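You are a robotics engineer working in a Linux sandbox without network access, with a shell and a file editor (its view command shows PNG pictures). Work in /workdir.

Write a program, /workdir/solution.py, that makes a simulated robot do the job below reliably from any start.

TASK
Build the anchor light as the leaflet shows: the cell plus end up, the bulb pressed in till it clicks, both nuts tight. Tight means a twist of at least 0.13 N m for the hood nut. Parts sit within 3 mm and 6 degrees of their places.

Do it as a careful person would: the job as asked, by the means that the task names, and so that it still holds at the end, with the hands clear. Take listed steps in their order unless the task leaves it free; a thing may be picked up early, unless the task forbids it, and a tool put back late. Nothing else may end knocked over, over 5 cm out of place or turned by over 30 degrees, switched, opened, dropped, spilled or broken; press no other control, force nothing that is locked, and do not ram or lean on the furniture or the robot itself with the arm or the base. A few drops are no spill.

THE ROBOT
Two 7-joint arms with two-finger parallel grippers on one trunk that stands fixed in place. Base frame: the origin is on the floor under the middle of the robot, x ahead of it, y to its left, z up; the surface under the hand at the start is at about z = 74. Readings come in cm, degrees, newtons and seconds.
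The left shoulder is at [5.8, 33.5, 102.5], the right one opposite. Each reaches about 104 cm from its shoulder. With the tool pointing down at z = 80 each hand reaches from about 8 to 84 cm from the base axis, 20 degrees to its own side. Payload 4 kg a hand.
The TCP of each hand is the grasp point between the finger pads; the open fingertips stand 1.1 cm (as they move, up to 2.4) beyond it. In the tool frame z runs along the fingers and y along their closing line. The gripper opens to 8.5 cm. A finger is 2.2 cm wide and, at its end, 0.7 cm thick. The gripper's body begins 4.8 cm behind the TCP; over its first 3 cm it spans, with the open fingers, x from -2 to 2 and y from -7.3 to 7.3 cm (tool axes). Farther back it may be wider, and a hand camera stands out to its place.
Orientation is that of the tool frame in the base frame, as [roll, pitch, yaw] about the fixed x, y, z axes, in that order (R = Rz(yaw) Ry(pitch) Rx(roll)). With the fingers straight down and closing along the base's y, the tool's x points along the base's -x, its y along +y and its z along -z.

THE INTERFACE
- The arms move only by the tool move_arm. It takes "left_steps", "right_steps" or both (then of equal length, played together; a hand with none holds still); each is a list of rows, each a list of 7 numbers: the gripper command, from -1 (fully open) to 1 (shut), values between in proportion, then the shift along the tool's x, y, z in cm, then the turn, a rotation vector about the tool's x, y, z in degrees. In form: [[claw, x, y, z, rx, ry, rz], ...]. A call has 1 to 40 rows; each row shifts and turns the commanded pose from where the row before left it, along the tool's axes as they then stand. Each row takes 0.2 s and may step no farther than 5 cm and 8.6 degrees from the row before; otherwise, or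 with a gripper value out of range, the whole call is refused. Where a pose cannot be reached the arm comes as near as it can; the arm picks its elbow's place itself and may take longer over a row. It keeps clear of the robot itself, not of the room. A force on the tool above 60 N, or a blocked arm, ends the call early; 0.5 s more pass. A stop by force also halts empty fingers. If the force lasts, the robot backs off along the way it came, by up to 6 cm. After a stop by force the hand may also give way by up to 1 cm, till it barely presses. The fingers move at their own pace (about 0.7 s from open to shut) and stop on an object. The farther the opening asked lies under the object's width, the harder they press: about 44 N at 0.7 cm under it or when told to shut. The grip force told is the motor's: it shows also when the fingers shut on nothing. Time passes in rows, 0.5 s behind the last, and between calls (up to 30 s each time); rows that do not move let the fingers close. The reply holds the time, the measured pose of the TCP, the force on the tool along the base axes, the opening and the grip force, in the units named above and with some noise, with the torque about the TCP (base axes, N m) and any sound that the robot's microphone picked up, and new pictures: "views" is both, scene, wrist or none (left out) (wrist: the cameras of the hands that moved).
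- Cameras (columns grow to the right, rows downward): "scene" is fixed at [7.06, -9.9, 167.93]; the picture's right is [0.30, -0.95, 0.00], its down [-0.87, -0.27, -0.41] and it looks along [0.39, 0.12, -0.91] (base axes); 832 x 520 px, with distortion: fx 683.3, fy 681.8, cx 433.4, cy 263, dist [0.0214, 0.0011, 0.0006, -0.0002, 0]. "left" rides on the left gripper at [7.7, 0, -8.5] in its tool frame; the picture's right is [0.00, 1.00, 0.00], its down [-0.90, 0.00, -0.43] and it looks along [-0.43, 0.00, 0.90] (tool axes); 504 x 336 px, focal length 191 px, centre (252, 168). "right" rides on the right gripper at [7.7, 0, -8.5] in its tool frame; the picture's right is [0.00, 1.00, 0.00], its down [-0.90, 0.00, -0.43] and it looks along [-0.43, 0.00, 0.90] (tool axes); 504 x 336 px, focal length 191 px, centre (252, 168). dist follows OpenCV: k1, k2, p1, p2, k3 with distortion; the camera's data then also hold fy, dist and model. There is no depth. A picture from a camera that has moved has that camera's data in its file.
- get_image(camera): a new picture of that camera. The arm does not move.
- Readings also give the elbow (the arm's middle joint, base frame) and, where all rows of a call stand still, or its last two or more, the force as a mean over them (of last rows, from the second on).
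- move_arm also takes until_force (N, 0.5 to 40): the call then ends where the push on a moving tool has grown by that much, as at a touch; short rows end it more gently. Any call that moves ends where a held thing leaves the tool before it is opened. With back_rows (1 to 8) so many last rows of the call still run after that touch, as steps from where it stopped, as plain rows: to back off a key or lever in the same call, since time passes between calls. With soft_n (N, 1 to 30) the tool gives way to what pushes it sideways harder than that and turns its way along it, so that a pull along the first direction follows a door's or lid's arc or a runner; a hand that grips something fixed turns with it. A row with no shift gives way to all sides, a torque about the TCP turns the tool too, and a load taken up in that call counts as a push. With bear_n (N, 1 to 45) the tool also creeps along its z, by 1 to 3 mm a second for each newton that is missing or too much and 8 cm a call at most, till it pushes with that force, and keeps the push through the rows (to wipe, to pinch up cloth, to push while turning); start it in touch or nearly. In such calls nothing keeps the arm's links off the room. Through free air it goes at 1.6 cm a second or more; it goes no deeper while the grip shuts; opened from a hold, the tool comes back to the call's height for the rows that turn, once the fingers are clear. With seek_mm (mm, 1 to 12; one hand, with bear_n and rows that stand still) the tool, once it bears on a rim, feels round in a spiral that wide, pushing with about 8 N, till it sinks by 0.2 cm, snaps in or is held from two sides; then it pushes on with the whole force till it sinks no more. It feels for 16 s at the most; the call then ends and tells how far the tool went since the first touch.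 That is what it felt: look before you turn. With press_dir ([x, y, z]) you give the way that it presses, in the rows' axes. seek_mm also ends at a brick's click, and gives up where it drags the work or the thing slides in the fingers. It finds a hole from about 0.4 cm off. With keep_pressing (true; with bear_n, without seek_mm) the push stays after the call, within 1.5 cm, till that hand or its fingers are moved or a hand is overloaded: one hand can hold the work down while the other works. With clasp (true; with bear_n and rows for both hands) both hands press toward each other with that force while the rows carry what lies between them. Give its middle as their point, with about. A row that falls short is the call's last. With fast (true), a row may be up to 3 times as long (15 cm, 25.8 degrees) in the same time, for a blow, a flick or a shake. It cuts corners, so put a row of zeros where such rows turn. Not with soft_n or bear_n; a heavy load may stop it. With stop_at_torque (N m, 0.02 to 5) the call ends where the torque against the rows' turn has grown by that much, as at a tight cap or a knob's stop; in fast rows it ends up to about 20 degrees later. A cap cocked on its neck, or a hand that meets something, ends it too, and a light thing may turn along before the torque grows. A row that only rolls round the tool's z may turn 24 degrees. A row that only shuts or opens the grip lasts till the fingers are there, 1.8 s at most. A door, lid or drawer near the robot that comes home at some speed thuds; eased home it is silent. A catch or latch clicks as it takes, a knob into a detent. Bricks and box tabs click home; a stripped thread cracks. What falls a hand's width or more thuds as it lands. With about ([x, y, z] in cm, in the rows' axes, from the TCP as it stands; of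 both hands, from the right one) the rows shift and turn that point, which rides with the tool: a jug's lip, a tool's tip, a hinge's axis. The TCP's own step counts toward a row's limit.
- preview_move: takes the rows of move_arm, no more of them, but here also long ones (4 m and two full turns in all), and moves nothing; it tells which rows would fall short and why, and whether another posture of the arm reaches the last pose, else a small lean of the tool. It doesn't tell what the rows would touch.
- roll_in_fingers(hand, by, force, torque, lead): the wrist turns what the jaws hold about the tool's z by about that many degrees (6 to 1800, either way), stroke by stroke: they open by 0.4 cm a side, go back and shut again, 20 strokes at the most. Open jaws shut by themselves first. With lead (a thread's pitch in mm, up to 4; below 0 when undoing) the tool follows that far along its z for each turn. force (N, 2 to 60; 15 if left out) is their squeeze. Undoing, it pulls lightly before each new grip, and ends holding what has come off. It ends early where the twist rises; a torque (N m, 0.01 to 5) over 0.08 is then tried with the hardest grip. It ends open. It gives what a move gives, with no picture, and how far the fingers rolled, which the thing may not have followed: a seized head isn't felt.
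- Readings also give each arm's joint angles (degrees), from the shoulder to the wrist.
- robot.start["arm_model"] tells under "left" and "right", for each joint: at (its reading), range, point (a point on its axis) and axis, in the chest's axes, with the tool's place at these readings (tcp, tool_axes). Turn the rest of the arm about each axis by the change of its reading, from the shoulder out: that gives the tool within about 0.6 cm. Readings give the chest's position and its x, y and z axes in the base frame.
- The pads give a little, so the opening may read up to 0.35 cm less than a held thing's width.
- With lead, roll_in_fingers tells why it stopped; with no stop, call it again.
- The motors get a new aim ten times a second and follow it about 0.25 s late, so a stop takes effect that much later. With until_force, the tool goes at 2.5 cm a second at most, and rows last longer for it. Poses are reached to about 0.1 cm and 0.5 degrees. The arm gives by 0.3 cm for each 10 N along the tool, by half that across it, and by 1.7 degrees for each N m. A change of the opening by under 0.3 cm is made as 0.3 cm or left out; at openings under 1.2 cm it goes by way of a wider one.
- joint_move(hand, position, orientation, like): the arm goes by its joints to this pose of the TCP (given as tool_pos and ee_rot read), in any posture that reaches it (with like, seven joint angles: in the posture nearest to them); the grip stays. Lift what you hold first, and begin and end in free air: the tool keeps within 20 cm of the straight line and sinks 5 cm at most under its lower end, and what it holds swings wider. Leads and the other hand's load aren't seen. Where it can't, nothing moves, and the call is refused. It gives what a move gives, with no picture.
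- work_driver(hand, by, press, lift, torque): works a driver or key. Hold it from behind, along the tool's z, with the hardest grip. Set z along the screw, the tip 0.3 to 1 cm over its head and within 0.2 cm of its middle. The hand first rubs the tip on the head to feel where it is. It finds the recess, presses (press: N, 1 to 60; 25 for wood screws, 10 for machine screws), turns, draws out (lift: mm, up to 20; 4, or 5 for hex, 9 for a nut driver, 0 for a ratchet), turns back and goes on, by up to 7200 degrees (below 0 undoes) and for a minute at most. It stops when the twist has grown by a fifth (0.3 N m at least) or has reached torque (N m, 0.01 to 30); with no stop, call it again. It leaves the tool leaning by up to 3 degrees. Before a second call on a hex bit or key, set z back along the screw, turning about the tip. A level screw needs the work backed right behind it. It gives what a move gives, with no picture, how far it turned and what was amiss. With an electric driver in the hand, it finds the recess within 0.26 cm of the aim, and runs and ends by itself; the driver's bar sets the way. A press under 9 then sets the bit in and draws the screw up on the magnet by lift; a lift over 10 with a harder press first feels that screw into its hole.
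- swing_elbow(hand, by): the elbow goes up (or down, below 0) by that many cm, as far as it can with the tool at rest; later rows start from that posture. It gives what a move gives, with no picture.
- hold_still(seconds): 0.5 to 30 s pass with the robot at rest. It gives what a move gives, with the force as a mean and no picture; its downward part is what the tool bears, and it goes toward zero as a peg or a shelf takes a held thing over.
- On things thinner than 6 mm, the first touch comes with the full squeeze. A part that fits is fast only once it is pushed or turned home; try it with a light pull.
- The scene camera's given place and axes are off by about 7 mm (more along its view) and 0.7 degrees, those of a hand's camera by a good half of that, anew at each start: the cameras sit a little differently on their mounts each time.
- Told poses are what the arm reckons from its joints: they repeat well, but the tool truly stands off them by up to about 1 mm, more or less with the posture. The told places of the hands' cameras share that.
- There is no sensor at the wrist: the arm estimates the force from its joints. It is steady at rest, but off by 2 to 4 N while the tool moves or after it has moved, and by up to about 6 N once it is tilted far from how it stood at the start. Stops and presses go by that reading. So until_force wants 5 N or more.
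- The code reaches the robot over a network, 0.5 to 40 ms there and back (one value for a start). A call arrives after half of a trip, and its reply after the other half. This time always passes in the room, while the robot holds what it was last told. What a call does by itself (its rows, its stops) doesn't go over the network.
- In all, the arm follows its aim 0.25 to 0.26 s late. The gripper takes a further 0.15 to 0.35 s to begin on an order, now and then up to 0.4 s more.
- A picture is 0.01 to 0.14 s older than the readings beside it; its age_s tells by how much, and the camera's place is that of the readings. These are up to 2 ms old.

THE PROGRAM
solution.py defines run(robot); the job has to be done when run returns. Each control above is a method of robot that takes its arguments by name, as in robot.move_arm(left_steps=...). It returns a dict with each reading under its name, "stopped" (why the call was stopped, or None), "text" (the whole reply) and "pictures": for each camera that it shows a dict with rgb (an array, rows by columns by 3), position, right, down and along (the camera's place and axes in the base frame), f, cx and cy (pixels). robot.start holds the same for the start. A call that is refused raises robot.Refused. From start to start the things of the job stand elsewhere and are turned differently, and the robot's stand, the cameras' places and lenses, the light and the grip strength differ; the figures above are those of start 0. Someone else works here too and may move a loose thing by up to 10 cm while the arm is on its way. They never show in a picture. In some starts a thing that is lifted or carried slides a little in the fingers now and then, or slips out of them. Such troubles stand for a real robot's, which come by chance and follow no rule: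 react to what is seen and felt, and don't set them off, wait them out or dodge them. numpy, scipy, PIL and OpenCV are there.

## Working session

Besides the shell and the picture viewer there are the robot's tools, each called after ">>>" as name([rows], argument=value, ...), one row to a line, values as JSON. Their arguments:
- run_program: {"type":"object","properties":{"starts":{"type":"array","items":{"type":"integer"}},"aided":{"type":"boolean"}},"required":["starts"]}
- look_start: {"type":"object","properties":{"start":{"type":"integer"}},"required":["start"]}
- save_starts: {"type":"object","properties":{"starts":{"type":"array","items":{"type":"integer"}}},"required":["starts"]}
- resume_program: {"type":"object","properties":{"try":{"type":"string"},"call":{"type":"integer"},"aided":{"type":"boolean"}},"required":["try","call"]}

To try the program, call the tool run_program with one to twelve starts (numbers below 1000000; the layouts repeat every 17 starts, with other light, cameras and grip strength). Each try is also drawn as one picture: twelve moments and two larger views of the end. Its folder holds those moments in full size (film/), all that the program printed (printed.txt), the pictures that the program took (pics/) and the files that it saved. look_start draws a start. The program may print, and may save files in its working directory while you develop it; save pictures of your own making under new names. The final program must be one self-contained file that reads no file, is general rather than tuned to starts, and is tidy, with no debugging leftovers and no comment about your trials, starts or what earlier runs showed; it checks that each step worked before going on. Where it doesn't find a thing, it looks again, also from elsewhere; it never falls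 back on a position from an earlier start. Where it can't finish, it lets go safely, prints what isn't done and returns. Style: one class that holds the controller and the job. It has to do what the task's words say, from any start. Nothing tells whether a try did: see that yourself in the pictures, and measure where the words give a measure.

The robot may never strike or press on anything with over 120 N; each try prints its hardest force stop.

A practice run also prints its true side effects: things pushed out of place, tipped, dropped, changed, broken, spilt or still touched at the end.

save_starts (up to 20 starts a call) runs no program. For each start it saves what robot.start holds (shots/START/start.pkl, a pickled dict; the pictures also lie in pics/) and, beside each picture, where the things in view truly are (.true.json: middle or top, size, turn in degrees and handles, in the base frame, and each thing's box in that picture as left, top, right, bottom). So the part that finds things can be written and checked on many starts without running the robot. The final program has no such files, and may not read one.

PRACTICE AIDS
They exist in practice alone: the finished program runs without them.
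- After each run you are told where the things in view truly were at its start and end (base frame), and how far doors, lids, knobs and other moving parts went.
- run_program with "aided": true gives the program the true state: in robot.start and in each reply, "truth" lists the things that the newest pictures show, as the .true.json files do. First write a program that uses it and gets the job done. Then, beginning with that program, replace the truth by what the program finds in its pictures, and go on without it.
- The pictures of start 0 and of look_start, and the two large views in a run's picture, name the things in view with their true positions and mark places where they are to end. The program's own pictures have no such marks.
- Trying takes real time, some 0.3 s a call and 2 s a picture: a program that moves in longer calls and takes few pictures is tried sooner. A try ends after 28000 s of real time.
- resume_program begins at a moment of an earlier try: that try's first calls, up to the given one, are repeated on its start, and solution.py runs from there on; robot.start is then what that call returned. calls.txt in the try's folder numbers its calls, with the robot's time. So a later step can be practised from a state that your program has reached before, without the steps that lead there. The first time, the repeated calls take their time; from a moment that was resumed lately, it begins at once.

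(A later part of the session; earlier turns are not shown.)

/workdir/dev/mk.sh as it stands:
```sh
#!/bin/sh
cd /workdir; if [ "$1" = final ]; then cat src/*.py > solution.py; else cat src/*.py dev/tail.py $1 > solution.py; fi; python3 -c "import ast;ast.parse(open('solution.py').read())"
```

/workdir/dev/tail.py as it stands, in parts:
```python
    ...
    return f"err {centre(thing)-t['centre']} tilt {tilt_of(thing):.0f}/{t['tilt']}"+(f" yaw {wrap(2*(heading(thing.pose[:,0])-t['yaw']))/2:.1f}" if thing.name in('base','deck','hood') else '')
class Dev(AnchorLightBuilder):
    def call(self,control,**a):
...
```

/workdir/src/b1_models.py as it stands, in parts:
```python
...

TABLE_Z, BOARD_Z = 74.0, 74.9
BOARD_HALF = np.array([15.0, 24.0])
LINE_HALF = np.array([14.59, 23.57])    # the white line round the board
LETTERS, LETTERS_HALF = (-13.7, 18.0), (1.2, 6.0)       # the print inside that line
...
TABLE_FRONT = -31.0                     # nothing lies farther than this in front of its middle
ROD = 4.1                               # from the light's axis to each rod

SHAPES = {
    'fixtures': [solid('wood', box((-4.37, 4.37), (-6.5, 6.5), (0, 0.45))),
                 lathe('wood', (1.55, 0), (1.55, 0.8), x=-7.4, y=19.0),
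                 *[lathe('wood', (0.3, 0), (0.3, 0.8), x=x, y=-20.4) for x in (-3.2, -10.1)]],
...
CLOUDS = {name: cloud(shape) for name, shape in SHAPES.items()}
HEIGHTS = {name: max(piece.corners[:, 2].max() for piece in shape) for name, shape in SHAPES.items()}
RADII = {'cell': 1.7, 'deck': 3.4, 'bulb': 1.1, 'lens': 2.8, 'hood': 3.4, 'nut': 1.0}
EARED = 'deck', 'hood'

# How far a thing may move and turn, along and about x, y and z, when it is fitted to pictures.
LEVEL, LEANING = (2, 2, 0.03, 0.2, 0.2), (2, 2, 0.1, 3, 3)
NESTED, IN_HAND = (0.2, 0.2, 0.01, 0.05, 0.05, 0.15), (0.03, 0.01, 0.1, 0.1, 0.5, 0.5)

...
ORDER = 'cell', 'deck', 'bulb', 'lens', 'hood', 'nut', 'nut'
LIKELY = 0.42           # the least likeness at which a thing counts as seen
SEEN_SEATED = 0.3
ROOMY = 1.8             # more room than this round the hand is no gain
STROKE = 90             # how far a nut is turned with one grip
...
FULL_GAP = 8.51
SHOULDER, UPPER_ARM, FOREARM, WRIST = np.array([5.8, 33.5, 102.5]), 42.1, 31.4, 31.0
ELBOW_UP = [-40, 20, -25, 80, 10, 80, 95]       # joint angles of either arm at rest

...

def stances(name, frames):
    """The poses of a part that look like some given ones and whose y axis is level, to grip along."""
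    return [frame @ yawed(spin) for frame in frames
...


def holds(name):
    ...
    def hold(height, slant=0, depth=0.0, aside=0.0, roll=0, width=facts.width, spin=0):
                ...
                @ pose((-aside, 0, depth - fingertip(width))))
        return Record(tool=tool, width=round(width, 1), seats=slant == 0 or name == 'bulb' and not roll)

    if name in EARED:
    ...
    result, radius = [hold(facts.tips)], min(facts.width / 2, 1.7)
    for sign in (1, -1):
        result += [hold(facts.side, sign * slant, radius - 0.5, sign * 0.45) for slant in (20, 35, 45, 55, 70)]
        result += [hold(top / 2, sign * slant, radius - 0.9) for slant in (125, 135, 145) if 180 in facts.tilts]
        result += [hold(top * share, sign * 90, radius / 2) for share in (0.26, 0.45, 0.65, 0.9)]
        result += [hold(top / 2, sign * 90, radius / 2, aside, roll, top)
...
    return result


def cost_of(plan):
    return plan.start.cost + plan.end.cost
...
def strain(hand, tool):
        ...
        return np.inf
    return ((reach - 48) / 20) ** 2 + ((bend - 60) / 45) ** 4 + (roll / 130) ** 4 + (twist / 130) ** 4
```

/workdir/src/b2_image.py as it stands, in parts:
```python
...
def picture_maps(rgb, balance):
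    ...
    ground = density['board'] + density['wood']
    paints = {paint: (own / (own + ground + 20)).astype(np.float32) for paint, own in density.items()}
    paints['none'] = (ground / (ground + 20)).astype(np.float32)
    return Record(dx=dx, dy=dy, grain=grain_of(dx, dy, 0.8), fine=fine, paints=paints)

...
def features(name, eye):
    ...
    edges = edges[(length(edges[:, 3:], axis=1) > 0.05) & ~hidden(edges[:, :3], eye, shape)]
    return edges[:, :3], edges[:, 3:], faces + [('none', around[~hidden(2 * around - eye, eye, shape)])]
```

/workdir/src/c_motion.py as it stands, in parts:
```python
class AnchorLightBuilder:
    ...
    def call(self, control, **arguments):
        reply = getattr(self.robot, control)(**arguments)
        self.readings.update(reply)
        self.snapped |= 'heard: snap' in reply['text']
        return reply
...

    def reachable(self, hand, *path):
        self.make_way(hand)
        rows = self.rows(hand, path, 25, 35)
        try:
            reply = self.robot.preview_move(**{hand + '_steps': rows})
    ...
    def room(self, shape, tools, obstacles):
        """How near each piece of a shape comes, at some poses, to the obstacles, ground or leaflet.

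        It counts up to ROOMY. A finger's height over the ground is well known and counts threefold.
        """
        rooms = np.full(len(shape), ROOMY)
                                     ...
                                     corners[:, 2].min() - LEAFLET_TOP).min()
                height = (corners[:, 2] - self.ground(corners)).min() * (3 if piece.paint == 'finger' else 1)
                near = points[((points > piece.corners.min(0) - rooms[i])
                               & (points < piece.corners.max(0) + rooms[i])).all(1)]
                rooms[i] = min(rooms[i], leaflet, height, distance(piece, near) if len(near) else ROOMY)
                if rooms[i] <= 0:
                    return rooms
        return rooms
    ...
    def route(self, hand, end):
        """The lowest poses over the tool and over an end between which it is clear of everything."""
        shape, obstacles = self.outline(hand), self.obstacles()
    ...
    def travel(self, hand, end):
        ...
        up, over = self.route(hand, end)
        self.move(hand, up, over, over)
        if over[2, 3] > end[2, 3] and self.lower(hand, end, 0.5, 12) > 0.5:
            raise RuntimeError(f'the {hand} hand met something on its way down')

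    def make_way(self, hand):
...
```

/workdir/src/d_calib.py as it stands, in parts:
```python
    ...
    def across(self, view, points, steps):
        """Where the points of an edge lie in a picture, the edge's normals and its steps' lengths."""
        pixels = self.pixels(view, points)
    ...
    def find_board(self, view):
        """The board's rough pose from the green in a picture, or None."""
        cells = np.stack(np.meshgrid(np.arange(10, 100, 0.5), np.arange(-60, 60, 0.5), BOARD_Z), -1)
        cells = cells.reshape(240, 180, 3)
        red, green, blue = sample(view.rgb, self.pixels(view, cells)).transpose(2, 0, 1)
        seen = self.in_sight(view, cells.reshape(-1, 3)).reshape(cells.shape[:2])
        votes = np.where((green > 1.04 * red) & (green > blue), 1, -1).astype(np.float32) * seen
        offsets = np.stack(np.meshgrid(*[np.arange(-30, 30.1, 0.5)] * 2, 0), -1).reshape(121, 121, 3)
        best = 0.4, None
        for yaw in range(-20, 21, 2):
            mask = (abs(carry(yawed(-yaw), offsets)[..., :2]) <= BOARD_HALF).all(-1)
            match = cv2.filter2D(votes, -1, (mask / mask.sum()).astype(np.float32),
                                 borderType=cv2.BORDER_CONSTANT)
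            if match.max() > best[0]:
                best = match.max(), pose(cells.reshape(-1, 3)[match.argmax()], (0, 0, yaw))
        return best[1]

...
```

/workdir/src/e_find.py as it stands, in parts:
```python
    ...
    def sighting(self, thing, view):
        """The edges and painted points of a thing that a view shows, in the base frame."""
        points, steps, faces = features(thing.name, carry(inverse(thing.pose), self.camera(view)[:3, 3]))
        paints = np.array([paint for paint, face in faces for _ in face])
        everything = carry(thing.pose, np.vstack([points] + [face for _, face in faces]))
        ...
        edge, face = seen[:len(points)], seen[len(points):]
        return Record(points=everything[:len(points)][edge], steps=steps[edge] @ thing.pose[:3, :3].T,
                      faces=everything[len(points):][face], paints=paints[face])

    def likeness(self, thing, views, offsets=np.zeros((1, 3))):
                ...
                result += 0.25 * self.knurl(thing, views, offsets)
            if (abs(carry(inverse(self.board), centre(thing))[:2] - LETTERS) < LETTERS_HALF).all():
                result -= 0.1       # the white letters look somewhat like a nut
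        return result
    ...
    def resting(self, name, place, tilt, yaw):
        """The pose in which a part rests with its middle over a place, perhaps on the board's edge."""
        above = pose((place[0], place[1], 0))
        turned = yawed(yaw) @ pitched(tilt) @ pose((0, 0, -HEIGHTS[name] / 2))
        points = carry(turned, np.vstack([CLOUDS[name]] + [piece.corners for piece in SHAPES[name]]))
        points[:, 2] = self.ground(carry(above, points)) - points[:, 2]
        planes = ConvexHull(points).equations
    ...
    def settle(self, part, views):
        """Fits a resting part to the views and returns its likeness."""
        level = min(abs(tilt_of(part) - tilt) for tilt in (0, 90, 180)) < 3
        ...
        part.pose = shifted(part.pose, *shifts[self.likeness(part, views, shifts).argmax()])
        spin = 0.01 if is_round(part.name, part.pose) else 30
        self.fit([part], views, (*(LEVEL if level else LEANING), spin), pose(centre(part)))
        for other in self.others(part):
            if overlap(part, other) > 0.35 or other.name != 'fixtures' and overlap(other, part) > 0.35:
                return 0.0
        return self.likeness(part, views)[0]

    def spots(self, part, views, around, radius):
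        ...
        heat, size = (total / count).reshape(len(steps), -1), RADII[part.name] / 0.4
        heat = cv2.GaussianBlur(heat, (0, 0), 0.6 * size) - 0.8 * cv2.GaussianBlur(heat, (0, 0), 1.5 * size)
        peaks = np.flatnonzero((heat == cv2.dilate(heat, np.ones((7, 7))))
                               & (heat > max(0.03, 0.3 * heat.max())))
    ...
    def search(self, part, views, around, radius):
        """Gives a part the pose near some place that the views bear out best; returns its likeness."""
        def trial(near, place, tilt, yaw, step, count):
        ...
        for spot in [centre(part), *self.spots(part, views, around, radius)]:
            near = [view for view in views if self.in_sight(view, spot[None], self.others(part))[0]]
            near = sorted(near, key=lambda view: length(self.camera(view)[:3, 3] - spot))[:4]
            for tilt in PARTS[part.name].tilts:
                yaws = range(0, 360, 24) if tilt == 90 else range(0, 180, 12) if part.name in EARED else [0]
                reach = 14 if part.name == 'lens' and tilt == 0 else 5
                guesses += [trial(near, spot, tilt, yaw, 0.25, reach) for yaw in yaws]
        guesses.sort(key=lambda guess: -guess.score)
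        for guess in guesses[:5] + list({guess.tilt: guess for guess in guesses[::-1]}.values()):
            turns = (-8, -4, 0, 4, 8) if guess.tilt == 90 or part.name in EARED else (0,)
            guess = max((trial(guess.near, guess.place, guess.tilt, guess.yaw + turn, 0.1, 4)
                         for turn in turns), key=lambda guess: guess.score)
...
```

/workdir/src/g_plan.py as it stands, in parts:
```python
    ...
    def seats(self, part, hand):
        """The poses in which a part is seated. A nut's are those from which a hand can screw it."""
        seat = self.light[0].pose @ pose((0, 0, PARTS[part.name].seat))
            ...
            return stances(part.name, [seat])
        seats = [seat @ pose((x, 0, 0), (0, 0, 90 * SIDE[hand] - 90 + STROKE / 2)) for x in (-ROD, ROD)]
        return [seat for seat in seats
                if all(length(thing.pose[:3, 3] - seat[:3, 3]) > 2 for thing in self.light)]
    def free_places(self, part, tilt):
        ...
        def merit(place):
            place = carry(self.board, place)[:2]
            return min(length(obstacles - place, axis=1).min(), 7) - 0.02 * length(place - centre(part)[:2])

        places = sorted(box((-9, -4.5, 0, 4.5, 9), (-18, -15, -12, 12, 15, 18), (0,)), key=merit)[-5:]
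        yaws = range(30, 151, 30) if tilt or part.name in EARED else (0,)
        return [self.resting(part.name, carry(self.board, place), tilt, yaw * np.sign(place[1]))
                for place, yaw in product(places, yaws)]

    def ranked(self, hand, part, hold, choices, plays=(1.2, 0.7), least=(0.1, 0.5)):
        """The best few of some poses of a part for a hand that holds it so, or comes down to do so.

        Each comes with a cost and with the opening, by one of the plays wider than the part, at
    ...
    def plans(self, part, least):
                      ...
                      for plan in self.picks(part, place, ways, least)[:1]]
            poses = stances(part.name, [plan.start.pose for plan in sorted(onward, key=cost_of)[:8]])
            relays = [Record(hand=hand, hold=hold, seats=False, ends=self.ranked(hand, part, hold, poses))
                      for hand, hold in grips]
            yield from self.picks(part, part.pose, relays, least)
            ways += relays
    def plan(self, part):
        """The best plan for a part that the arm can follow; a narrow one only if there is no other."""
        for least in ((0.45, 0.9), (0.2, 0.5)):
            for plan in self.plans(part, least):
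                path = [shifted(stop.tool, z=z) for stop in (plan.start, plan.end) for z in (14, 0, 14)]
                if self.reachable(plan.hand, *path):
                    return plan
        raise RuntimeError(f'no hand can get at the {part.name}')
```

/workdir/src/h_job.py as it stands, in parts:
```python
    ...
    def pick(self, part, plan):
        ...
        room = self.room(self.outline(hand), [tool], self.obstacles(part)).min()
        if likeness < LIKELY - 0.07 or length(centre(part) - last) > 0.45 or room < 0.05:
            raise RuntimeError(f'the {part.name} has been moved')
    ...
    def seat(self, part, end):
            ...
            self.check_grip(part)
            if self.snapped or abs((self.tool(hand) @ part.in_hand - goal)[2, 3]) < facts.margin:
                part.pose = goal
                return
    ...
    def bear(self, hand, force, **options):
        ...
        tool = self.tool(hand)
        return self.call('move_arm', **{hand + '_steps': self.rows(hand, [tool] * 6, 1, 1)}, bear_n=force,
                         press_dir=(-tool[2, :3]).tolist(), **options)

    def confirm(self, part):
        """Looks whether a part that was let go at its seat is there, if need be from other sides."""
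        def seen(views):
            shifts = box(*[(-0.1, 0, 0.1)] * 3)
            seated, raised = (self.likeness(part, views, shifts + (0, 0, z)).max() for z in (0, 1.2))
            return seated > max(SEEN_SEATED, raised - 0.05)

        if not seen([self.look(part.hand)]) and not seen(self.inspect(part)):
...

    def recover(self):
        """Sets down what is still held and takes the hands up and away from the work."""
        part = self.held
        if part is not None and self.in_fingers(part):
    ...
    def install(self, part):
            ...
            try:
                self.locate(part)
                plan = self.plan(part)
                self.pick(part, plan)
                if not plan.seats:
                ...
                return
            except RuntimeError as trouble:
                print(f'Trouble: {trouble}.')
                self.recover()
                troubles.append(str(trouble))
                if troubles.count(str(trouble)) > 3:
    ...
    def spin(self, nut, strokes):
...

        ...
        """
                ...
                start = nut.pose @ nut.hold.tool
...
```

```bash
cd /workdir; cp -r src /tmp/src_bak2; python3 - <<'E'
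def sub(f,a,b):
    s=open(f).read(); assert s.count(a)==1,(f,a,s.count(a)); open(f,'w').write(s.replace(a,b))
B='src/b1_models.py'
s=open(B).read()
i=s.index('TABLE_Z, BOARD_Z'); j=s.index('SHAPES = {')
s=s[:i]+'''TABLE_Z, BOARD_Z = 74.0, 74.9

# In the board's frame, whose origin is the middle of its top and whose x points from the robot.
BOARD_HALF = np.array([15.0, 24.0])
LINE_HALF = np.array([14.59, 23.57])                # the white line round it
LETTERS, LETTERS_HALF = (-13.7, 18.0), (1.2, 6.0)   # the print inside that line
TABLE_FRONT = -31.0                                 # no part lies nearer to the robot than this
LEAFLET_FOOT, LEAFLET_SLOPE, LEAFLET_TOP = 17.4, 0.55, 101.0    # it leans back behind the board

ROD = 4.1       # from the light's axis to each rod
'''+s[j:]
open(B,'w').write(s)
sub(B,'''HEIGHTS = {name: max(piece.corners[:, 2].max() for piece in shape) for name, shape in SHAPES.items()}
''','''HEIGHTS = {name: max(piece.corners[:, 2].max() for piece in SHAPES[name]) for name in SHAPES}
''')
sub(B,'''# How far a thing may move and turn, along and about x, y and z, when it is fitted to pictures.
LEVEL, LEANING = (2, 2, 0.03, 0.2, 0.2), (2, 2, 0.1, 3, 3)
''','''# How far a thing may move and turn, along and about x, y and z, when it is fitted to pictures.
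LEVEL, LEANING = (2, 2, 0.03, 0.2, 0.2, 30), (2, 2, 0.1, 3, 3, 30)
''')
sub('src/e_find.py','''        spin = 0.01 if is_round(part.name, part.pose) else 30
        self.fit([part], views, (*(LEVEL if level else LEANING), spin), pose(centre(part)))
        for other in self.others(part):
            if overlap(part, other) > 0.35 or other.name != 'fixtures' and overlap(other, part) > 0.35:
                return 0.0
''','''        slack = np.array(LEVEL if level else LEANING)
        if is_round(part.name, part.pose):
            slack[5] = 0.01
        self.fit([part], views, slack, pose(centre(part)))
        for other in self.others(part):
            covered = other.name != 'fixtures' and overlap(other, part) > 0.35  # a peg may be
            if covered or overlap(part, other) > 0.35:
                return 0.0
''')
sub('src/e_find.py','''        """Fits a resting part to the views and returns its likeness."""''','''        """Fits a resting part to the views; returns its likeness, or 0 if its place is taken.

        Only the board's fixtures may reach into it, as a peg does under the hollow lens.
        """''')
sub('src/e_find.py','''            covered = other.name != 'fixtures' and overlap(other, part) > 0.35  # a peg may be
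            if covered or overlap(part, other) > 0.35:
''','''            inward = 0.0 if other.name == 'fixtures' else overlap(other, part)
            if max(inward, overlap(part, other)) > 0.35:
''')
sub(B,'''LIKELY = 0.42           # the least likeness at which a thing counts as seen
SEEN_SEATED = 0.3
''','''LIKELY = 0.42           # the least likeness at which a thing that is sought counts as found
PLAUSIBLE = 0.3         # the least at which it counts as being where it is expected
SPREADS = 1.0, 1.5, 0.6     # how far to the sides the hands go in a first survey and in later ones
''')
sub(B,'''        return Record(tool=tool, width=round(width, 1), seats=slant == 0 or name == 'bulb' and not roll)
''','''        seats = slant == 0 or name == 'bulb' and not roll
        return Record(tool=tool, width=round(width, 1), seats=seats)
''')
sub(B,'''    for sign in (1, -1):
        result += [hold(facts.side, sign * slant, radius - 0.5, sign * 0.45) for slant in (20, 35, 45, 55, 70)]
        result += [hold(top / 2, sign * slant, radius - 0.9) for slant in (125, 135, 145) if 180 in facts.tilts]
        result += [hold(top * share, sign * 90, radius / 2) for share in (0.26, 0.45, 0.65, 0.9)]
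        result += [hold(top / 2, sign * 90, radius / 2, aside, roll, top)
                   for aside, roll in product((-0.9, -0.5, 0.5, 0.9), (90, 270)) if radius < 1.2]
''','''    for sign in (1, -1):
        result += [hold(facts.side, sign * slant, radius - 0.5, sign * 0.45)
                   for slant in (20, 35, 45, 55, 70)]
        result += [hold(top * share, sign * 90, radius / 2) for share in (0.26, 0.45, 0.65, 0.9)]
        if 180 in facts.tilts:      # from its foot
            result += [hold(top / 2, sign * slant, radius - 0.9) for slant in (125, 135, 145)]
        if radius < 1.2:            # by its ends
            result += [hold(top / 2, sign * 90, radius / 2, aside, roll, top)
                       for aside, roll in product((-0.9, -0.5, 0.5, 0.9), (90, 270))]
''')
sub(B,'''    """The poses of a part that look like some given ones and whose y axis is level, to grip along."""''','''    """The poses of a part that look like the given ones and keep y, the line to grip on, level."""''')
sub(B,'''    return ((reach - 48) / 20) ** 2 + ((bend - 60) / 45) ** 4 + (roll / 130) ** 4 + (twist / 130) ** 4
''','''    return ((reach - 48) / 20) ** 2 + ((bend - 60) / 45) ** 4 + (roll ** 4 + twist ** 4) / 130 ** 4
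''')
sub(B,'''SHOULDER, UPPER_ARM, FOREARM, WRIST = np.array([5.8, 33.5, 102.5]), 42.1, 31.4, 31.0
''','''SHOULDER = np.array([5.8, 33.5, 102.5])         # the left one
UPPER_ARM, FOREARM, WRIST = 42.1, 31.4, 31.0    # the last from the wrist's bend to the TCP
''')
sub('src/b2_image.py','''    paints = {paint: (own / (own + ground + 20)).astype(np.float32) for paint, own in density.items()}
    paints['none'] = (ground / (ground + 20)).astype(np.float32)
''','''    paints = {paint: np.float32(own / (own + ground + 20)) for paint, own in density.items()}
    paints['none'] = np.float32(ground / (ground + 20))
''')
sub('src/b2_image.py','''    return edges[:, :3], edges[:, 3:], faces + [('none', around[~hidden(2 * around - eye, eye, shape)])]
''','''    faces.append(('none', around[~hidden(2 * around - eye, eye, shape)]))
    return edges[:, :3], edges[:, 3:], faces
''')
C='src/c_motion.py'
sub(C,'''        reply = getattr(self.robot, control)(**arguments)
        self.readings.update(reply)
''','''        """Works one of the robot's controls and notes its readings and what it has heard."""
        try:
            reply = getattr(self.robot, control)(**arguments)
        except self.robot.Refused as refusal:
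            raise RuntimeError(f'{control} was refused: {refusal}') from refusal
        self.readings.update(reply)
''')
sub(C,'''    def reachable(self, hand, *path):
        self.make_way(hand)
''','''    def reachable(self, hand, *path):
        """Whether an arm can follow a path once the other one is out of the way."""
        self.make_way(hand)
''')
sub(C,'''        """How near each piece of a shape comes, at some poses, to the obstacles, ground or leaflet.

        It counts up to ROOMY. A finger's height over the ground is well known and counts threefold.
''','''        """How near each piece of a shape comes, at some poses, to obstacles, ground or leaflet.

        It counts up to ROOMY. A finger's height is well known, so that counts threefold.
''')
sub(C,'''                height = (corners[:, 2] - self.ground(corners)).min() * (3 if piece.paint == 'finger' else 1)
                near = points[((points > piece.corners.min(0) - rooms[i])
                               & (points < piece.corners.max(0) + rooms[i])).all(1)]
                rooms[i] = min(rooms[i], leaflet, height, distance(piece, near) if len(near) else ROOMY)
''','''                height = (corners[:, 2] - self.ground(corners)).min()
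                near = points[((points > piece.corners.min(0) - rooms[i])
                               & (points < piece.corners.max(0) + rooms[i])).all(1)]
                rooms[i] = min(rooms[i], leaflet, height * (3 if piece.paint == 'finger' else 1),
                               distance(piece, near) if len(near) else ROOMY)
''')
sub(C,'''        """The lowest poses over the tool and over an end between which it is clear of everything."""''','''        """The lowest poses over the tool and over an end between which the way is clear."""''')
sub(C,'''        self.move(hand, up, over, over)
''','''        self.move(hand, up, over, over)
        if length(self.tool(hand)[:3, 3] - over[:3, 3]) > 1.0:
            raise RuntimeError(f'the {hand} arm falls short of its aim')
''')
D='src/d_calib.py'
sub(D,'''        """Where the points of an edge lie in a picture, the edge's normals and its steps' lengths."""''','''        """Where an edge's points lie in a picture, its normals there and its steps' lengths."""''')
sub(D,'''        cells = np.stack(np.meshgrid(np.arange(10, 100, 0.5), np.arange(-60, 60, 0.5), BOARD_Z), -1)
        cells = cells.reshape(240, 180, 3)
        red, green, blue = sample(view.rgb, self.pixels(view, cells)).transpose(2, 0, 1)
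        seen = self.in_sight(view, cells.reshape(-1, 3)).reshape(cells.shape[:2])
        votes = np.where((green > 1.04 * red) & (green > blue), 1, -1).astype(np.float32) * seen
        offsets = np.stack(np.meshgrid(*[np.arange(-30, 30.1, 0.5)] * 2, 0), -1).reshape(121, 121, 3)
        best = 0.4, None
        for yaw in range(-20, 21, 2):
            mask = (abs(carry(yawed(-yaw), offsets)[..., :2]) <= BOARD_HALF).all(-1)
            match = cv2.filter2D(votes, -1, (mask / mask.sum()).astype(np.float32),
                                 borderType=cv2.BORDER_CONSTANT)
            if match.max() > best[0]:
                best = match.max(), pose(cells.reshape(-1, 3)[match.argmax()], (0, 0, yaw))
''','''        xs, ys, steps = np.arange(10, 100, 0.5), np.arange(-60, 60, 0.5), np.arange(-30, 30.1, 0.5)
        cells, offsets = box(xs, ys, (BOARD_Z,)), box(steps, steps, (0,))
        red, green, blue = sample(view.rgb, self.pixels(view, cells)).T
        votes = np.where((green > 1.04 * red) & (green > blue), 1, -1) * self.in_sight(view, cells)
        best = 0.4, None
        for yaw in range(-20, 21, 2):
            mask = (abs(carry(yawed(-yaw), offsets)[:, :2]) <= BOARD_HALF).all(1)
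            match = cv2.filter2D(np.float32(votes).reshape(len(xs), -1), -1,
                                 np.float32(mask / mask.sum()).reshape(len(steps), -1),
                                 borderType=cv2.BORDER_CONSTANT)
            if match.max() > best[0]:
                best = match.max(), pose(cells[match.argmax()], (0, 0, yaw))
''')
E_='src/e_find.py'
sub(E_,'''        points, steps, faces = features(thing.name, carry(inverse(thing.pose), self.camera(view)[:3, 3]))
''','''        eye = carry(inverse(thing.pose), self.camera(view)[:3, 3])
        points, steps, faces = features(thing.name, eye)
''')
sub(E_,'''        return Record(points=everything[:len(points)][edge], steps=steps[edge] @ thing.pose[:3, :3].T,
                      faces=everything[len(points):][face], paints=paints[face])
''','''        return Record(points=everything[:len(points)][edge], faces=everything[len(points):][face],
                      steps=steps[edge] @ thing.pose[:3, :3].T, paints=paints[face])
''')
sub(E_,'''            if (abs(carry(inverse(self.board), centre(thing))[:2] - LETTERS) < LETTERS_HALF).all():
''','''            place = carry(inverse(self.board), centre(thing))[:2]
            if (abs(place - LETTERS) < LETTERS_HALF).all():
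''')
sub(E_,'''        """The pose in which a part rests with its middle over a place, perhaps on the board's edge."""''','''        """The pose in which a part rests over a place, perhaps leaning on the board's edge."""''')
sub(E_,'''        points = carry(turned, np.vstack([CLOUDS[name]] + [piece.corners for piece in SHAPES[name]]))
''','''        corners = [piece.corners for piece in SHAPES[name]]
        points = carry(turned, np.vstack([CLOUDS[name], *corners]))
''')
sub(E_,'''        heat = cv2.GaussianBlur(heat, (0, 0), 0.6 * size) - 0.8 * cv2.GaussianBlur(heat, (0, 0), 1.5 * size)
''','''        heat = (cv2.GaussianBlur(heat, (0, 0), 0.6 * size)
                - 0.8 * cv2.GaussianBlur(heat, (0, 0), 1.5 * size))
''')
sub(E_,'''        """Gives a part the pose near some place that the views bear out best; returns its likeness."""''','''        """Gives a part the pose near a place that the views bear out best; returns its likeness."""''')
sub(E_,'''            near = [view for view in views if self.in_sight(view, spot[None], self.others(part))[0]]
''','''            near = [view for view in views if self.in_sight(view, spot[None], self.others(part))[0]]
''')
sub(E_,'''                yaws = range(0, 360, 24) if tilt == 90 else range(0, 180, 12) if part.name in EARED else [0]
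                reach = 14 if part.name == 'lens' and tilt == 0 else 5
                guesses += [trial(near, spot, tilt, yaw, 0.25, reach) for yaw in yaws]
''','''                reach = 14 if part.name == 'lens' and tilt == 0 else 5
                guesses += [trial(near, spot, tilt, yaw, 0.25, reach)
                            for yaw in directions(part.name, tilt)]
''')
sub(E_,'''            turns = (-8, -4, 0, 4, 8) if guess.tilt == 90 or part.name in EARED else (0,)
''','''            turns = (0,) if is_round(part.name, pitched(guess.tilt)) else (-8, -4, 0, 4, 8)
''')
sub(B,'''def stances(name, frames):''','''def directions(name, tilt):
    """The yaws at which to try a part's shape on a picture."""
    if tilt == 90:
        return range(0, 360, 24)
    return range(0, 180, 12) if name in EARED else (0,)


def stances(name, frames):''')
s=open(E_).read(); open(E_,'w').write(s.rstrip('\n')+'\n')

open('src/f_locate.py','w').write('''
    def survey(self, spread):
        """Pictures of the whole work area from both hands, whose cameras it calibrates as well."""
        views = []
        for hand, side in SIDE.items():
            self.opening[hand], own = FULL_GAP, []
            if self.board is None:
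                self.seek_board(hand)
            for x, y, yaw in ((-6, 5, 10), (-3, 21, 25), (-3, 17, 100), (2, 14, 180), (-3, 8, 250)):
                tool = pose(carry(self.board, (x, y * side * spread, 23))) @ yawed(yaw * side) @ DOWN
                if self.reachable(hand, tool):
                    self.travel(hand, tool)
                    own.append(self.look(hand))
            if hand not in self.green:
                self.calibrate(hand, own)
            views += own
        return views

    def seek_board(self, hand):
        """Looks from high over the table, at one place after another, till the board is seen."""
        self.make_way(hand)
        for x, y in ((42, 8), (36, -4), (48, 16), (50, 0)):
            tool = pose((x, y * SIDE[hand], 105), (0, 0, 20 * SIDE[hand])) @ DOWN
            self.move(hand, tool, tool)
            self.board = self.find_board(self.look(hand))
            if self.board is not None:
                return
        raise RuntimeError('the board is not to be seen')

    def take_stock(self):
        """Finds the board, the base and the parts; returns the parts in the leaflet's order."""
        for spread in SPREADS:
            try:
                views = self.survey(spread)
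            except RuntimeError as trouble:
                print(f'Trouble: {trouble}.')
                continue
            self.light = [Record(name='base', pose=self.board @ yawed(90))]
            self.things = [Record(name='fixtures', pose=self.board), *self.light]
            if self.settle(self.light[0], views) > LIKELY:
                parts = [Record(name=name, pose=None) for name in ORDER]
                for part in sorted(parts, key=lambda part: -RADII[part.name]):
                    self.discover(part, views)
                return parts
        raise LookupError('the base is not to be found in its nest on the board')

    def discover(self, part, views):
        """Looks for a part all over a survey; it stays unknown if no place is likely."""
        self.things, part.pose = self.others(part), self.board
        if self.search(part, views, self.board[:2, 3], 48) > LIKELY - 0.04:
            self.things.append(part)
        else:
            part.pose = None

    def inspect(self, part):
        """Takes close pictures of a part's last known place from two directions."""
        place, obstacles, options, views = centre(part), self.obstacles(), [], []
        for hand, yaw, height in product(SIDE, range(0, 271, 30), (14, 19, 24)):
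            over = pose((*place[:2], BOARD_Z + height), (0, 0, yaw * SIDE[hand]))
            view = Record(hand=hand, tool=over @ pose((1.5, 0, 0)) @ DOWN, gap=FULL_GAP)
            eye, points, blocked = self.camera(view)[:3, 3], place + ring(1, 0, corners=8), 0.0
            for frame, shape in self.screens(view, self.others(part)):
                back = inverse(frame)
                blocked += hidden(carry(back, points), carry(back, eye), shape).mean()
            options.append((strain(hand, view.tool) + 4 * blocked + 0.15 * height, view))
        for cost, view in sorted(options, key=lambda option: option[0]):
            if (cost < np.inf and len(views) < 2
                    and all(seen.tool[:3, 0] @ view.tool[:3, 0] < 0.3 for seen in views)
                    and self.room(hand_shape(FULL_GAP), [view.tool], obstacles).min() > 1.5
                    and self.reachable(view.hand, view.tool)):
                self.opening[view.hand] = FULL_GAP
                self.travel(view.hand, view.tool)
                views.append(self.look(view.hand))
        return views

    def locate(self, part):
        """Finds where a loose part is now, close by its last place or else anywhere."""
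        for spread in (*SPREADS, None):
            for _ in range(2 if part.pose is not None else 0):
                views, last = self.inspect(part), centre(part)
                likeness = self.search(part, views, last, 13)
                if likeness > LIKELY and length(centre(part) - last) < 3:
                    self.keep_track(views, part)
                    return
            if spread:
                views = self.survey(spread)
                self.keep_track(views, part)
                self.discover(part, views)
        raise LookupError(f'the {part.name} is not to be found')

    def keep_track(self, views, known):
        """Follows the other loose parts, where the views show that they have been moved."""
        for part in self.others(known):
            if part.name in PARTS and not any(part is seated for seated in self.light):
                last, middle = part.pose, centre(part)
                near = [view for view in views if length(view.tool[:3, 3] - middle) < 27
                        and self.in_sight(view, middle[None], self.others(part))[0]]
                if (near and self.likeness(part, near)[0] < PLAUSIBLE
                        and self.search(part, views, middle, 13) < LIKELY + 0.05):
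                    part.pose = last
''')
G='src/g_plan.py'
sub(G,'''        """The poses in which a part is seated. A nut's are those from which a hand can screw it."""''','''        """The poses in which a part is seated; a nut's are those from which a hand can screw it."""''')
sub(G,'''        seats = [seat @ pose((x, 0, 0), (0, 0, 90 * SIDE[hand] - 90 + STROKE / 2)) for x in (-ROD, ROD)]
''','''        yaw = 90 * SIDE[hand] - 90 + STROKE / 2
        seats = [seat @ pose((x, 0, 0), (0, 0, yaw)) for x in (-ROD, ROD)]
''')
sub(G,'''            return min(length(obstacles - place, axis=1).min(), 7) - 0.02 * length(place - centre(part)[:2])

        places = sorted(box((-9, -4.5, 0, 4.5, 9), (-18, -15, -12, 12, 15, 18), (0,)), key=merit)[-5:]
''','''            free = min(length(obstacles - place, axis=1).min(), 7)
            return free - 0.02 * length(place - centre(part)[:2])

        places = sorted(box((-9, -4.5, 0, 4.5, 9), (-18, -15, -12, 12, 15, 18), (0,)), key=merit)
''')
sub(G,'product(places, yaws)]','product(places[-5:], yaws)]')
sub(G,'''        """The best few of some poses of a part for a hand that holds it so, or comes down to do so.
''','''        """The best few of some poses of a part for a hand that holds it so, or comes to do so.
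''')
sub(G,'''            poses = stances(part.name, [plan.start.pose for plan in sorted(onward, key=cost_of)[:8]])
            relays = [Record(hand=hand, hold=hold, seats=False, ends=self.ranked(hand, part, hold, poses))
                      for hand, hold in grips]
''','''            onward.sort(key=cost_of)
            poses = stances(part.name, [plan.start.pose for plan in onward[:8]])
            relays = [Record(hand=hand, hold=hold, seats=False,
                             ends=self.ranked(hand, part, hold, poses)) for hand, hold in grips]
''')
sub(G,'''        """The best plan for a part that the arm can follow; a narrow one only if there is no other."""''','''        """The best plan for a part that an arm can follow; a narrow one if there is no other."""''')
sub(G,'''                path = [shifted(stop.tool, z=z) for stop in (plan.start, plan.end) for z in (14, 0, 14)]
                if self.reachable(plan.hand, *path):
''','''                stops = product((plan.start.tool, plan.end.tool), (14, 0, 14))
                if self.reachable(plan.hand, *[shifted(tool, z=z) for tool, z in stops]):
''')
H='src/h_job.py'
sub(H,'likeness < LIKELY - 0.07 or','likeness < PLAUSIBLE or')
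sub(H,'''            if self.snapped or abs((self.tool(hand) @ part.in_hand - goal)[2, 3]) < facts.margin:
''','''            if self.snapped or abs((self.tool(hand) @ part.in_hand - goal)[2, 3]) < facts.margin:
''')
sub(H,'''        return self.call('move_arm', **{hand + '_steps': self.rows(hand, [tool] * 6, 1, 1)}, bear_n=force,
                         press_dir=(-tool[2, :3]).tolist(), **options)
''','''        self.call('move_arm', **{hand + '_steps': self.rows(hand, [tool] * 6, 1, 1)},
                  bear_n=force, press_dir=(-tool[2, :3]).tolist(), **options)
''')
sub(H,'''        """Looks whether a part that was let go at its seat is there, if need be from other sides."""''','''        """Looks whether a part that was let go at its seat is there, if need be from elsewhere."""''')
sub(H,'''            seated, raised = (self.likeness(part, views, shifts + (0, 0, z)).max() for z in (0, 1.2))
            return seated > max(SEEN_SEATED, raised - 0.05)
''','''            down, up = (self.likeness(part, views, shifts + (0, 0, z)).max() for z in (0, 1.2))
            return down > max(PLAUSIBLE, up - 0.05)
''')
sub(H,'''            try:
                self.locate(part)
''','''            try:
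                if troubles:
                    self.recover()
                self.locate(part)
''')
sub(H,'''                print(f'Trouble: {trouble}.')
                self.recover()
''','''                print(f'Trouble: {trouble}.')
''')
sub(H,'''        """Runs a nut down its rod, or up it if strokes is below zero; tells whether it came to bear.

        The fingers keep to the stroke across the line of the rods, where the knob leaves them room.
''','''        """Runs a nut down its rod, or up it with strokes below 0; tells whether it came to bear.

        The stroke lies across the line of the rods, where the knob leaves the fingers room.
''')
sub(H,'''                rows += [row(there), *[row(there, yawed(STROKE / 4))] * 4, row(there),
                         row(back), *[row(back, yawed(-STROKE / 4))] * 4, row(back, inverse(last) @ start)]
''','''                rows += [row(there), *[row(there, yawed(STROKE / 4))] * 4, row(there),
                         row(back), *[row(back, yawed(-STROKE / 4))] * 4,
                         row(back, inverse(last) @ start)]
''')
sub(H,'''            stopped = self.move(hand, start @ yawed(STROKE - phase), stop_at_torque=TWIST)['stopped']
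''','''            reply = self.move(hand, start @ yawed(STROKE - phase), stop_at_torque=TWIST)
''')
sub(H,"if stopped and turned < 9","if reply['stopped'] and turned < 9")
sub(H,"except (RuntimeError, LookupError, self.robot.Refused) as trouble:","except (RuntimeError, LookupError, ValueError) as trouble:")
sub(H,"except (RuntimeError, self.robot.Refused) as trouble:","except RuntimeError as trouble:")
sub('dev/tail.py',"""    def recover(self):
        log('TROUBLE',traceback.format_exc().splitlines()[-1],self.readings['time']); super().recover()
""","")
sub('dev/tail.py',"class Dev(","_print=print\ndef print(*a): _print(*a); log('TROUBLE' if a[0].startswith('Trouble') else 'SAY',*a)\nclass Dev(")
E
dev/mk.sh final; awk 'length>100{print FILENAME": "FNR": "length": "$0}' solution.py; python3 -m pyflakes solution.py 2>&1 | head; wc solution.py; grep NOPLAN /tmp/moved1.txt; wc -l /tmp/moved1.txt
```

```text
solution.py: 892: 101:                 tool = pose(carry(self.board, (x, y * side * spread, 23))) @ yawed(yaw * side) @ DOWN
solution.py: 1039: 101:         """The plans, the cheapest first, that take a part from a pose by some ways to their ends."""
python3.13: No module named pyflakes
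 1341  8087 68323 solution.py
75 /tmp/moved1.txt
```

```bash
cd /workdir; ls; ls dev src; wc -l src/*.py solution.py; cat dev/mk.sh; ps aux | grep python | head; wc -l /tmp/moved1.txt; grep -c NOPLAN /tmp/moved1.txt
```

```text
dev
pics
runs
shots
solution.py
src
start0
dev:
base.py
cal0.py
cal1.py
collect.py
dat.py
e1.py
e2.py
e3.py
e4.py
e5.py
e6.py
e7.py
e8.py
e9.py
evalclose.py
evalmoved.py
evalplan.py
evalsurvey.py
geo0.py
lg.sh
mk.sh
mont.py
off.py
state.py
tail.py

src:
a_head.py
b1_models.py
b2_image.py
c_motion.py
d_calib.py
e_find.py
f_locate.py
g_plan.py
h_job.py
   125 src/a_head.py
   234 src/b1_models.py
   109 src/b2_image.py
   161 src/c_motion.py
    85 src/d_calib.py
   168 src/e_find.py
   100 src/f_locate.py
    93 src/g_plan.py
   266 src/h_job.py
  1341 solution.py
  2682 total
#!/bin/sh
cd /workdir; if [ "$1" = final ]; then cat src/*.py > solution.py; else cat src/*.py dev/tail.py $1 > solution.py; fi; python3 -c "import ast;ast.parse(open('solution.py').read())"
agent     7055  0.0  0.0   4320  2632 ?        S    13:42   0:00 grep python
85 /tmp/moved1.txt
0
```

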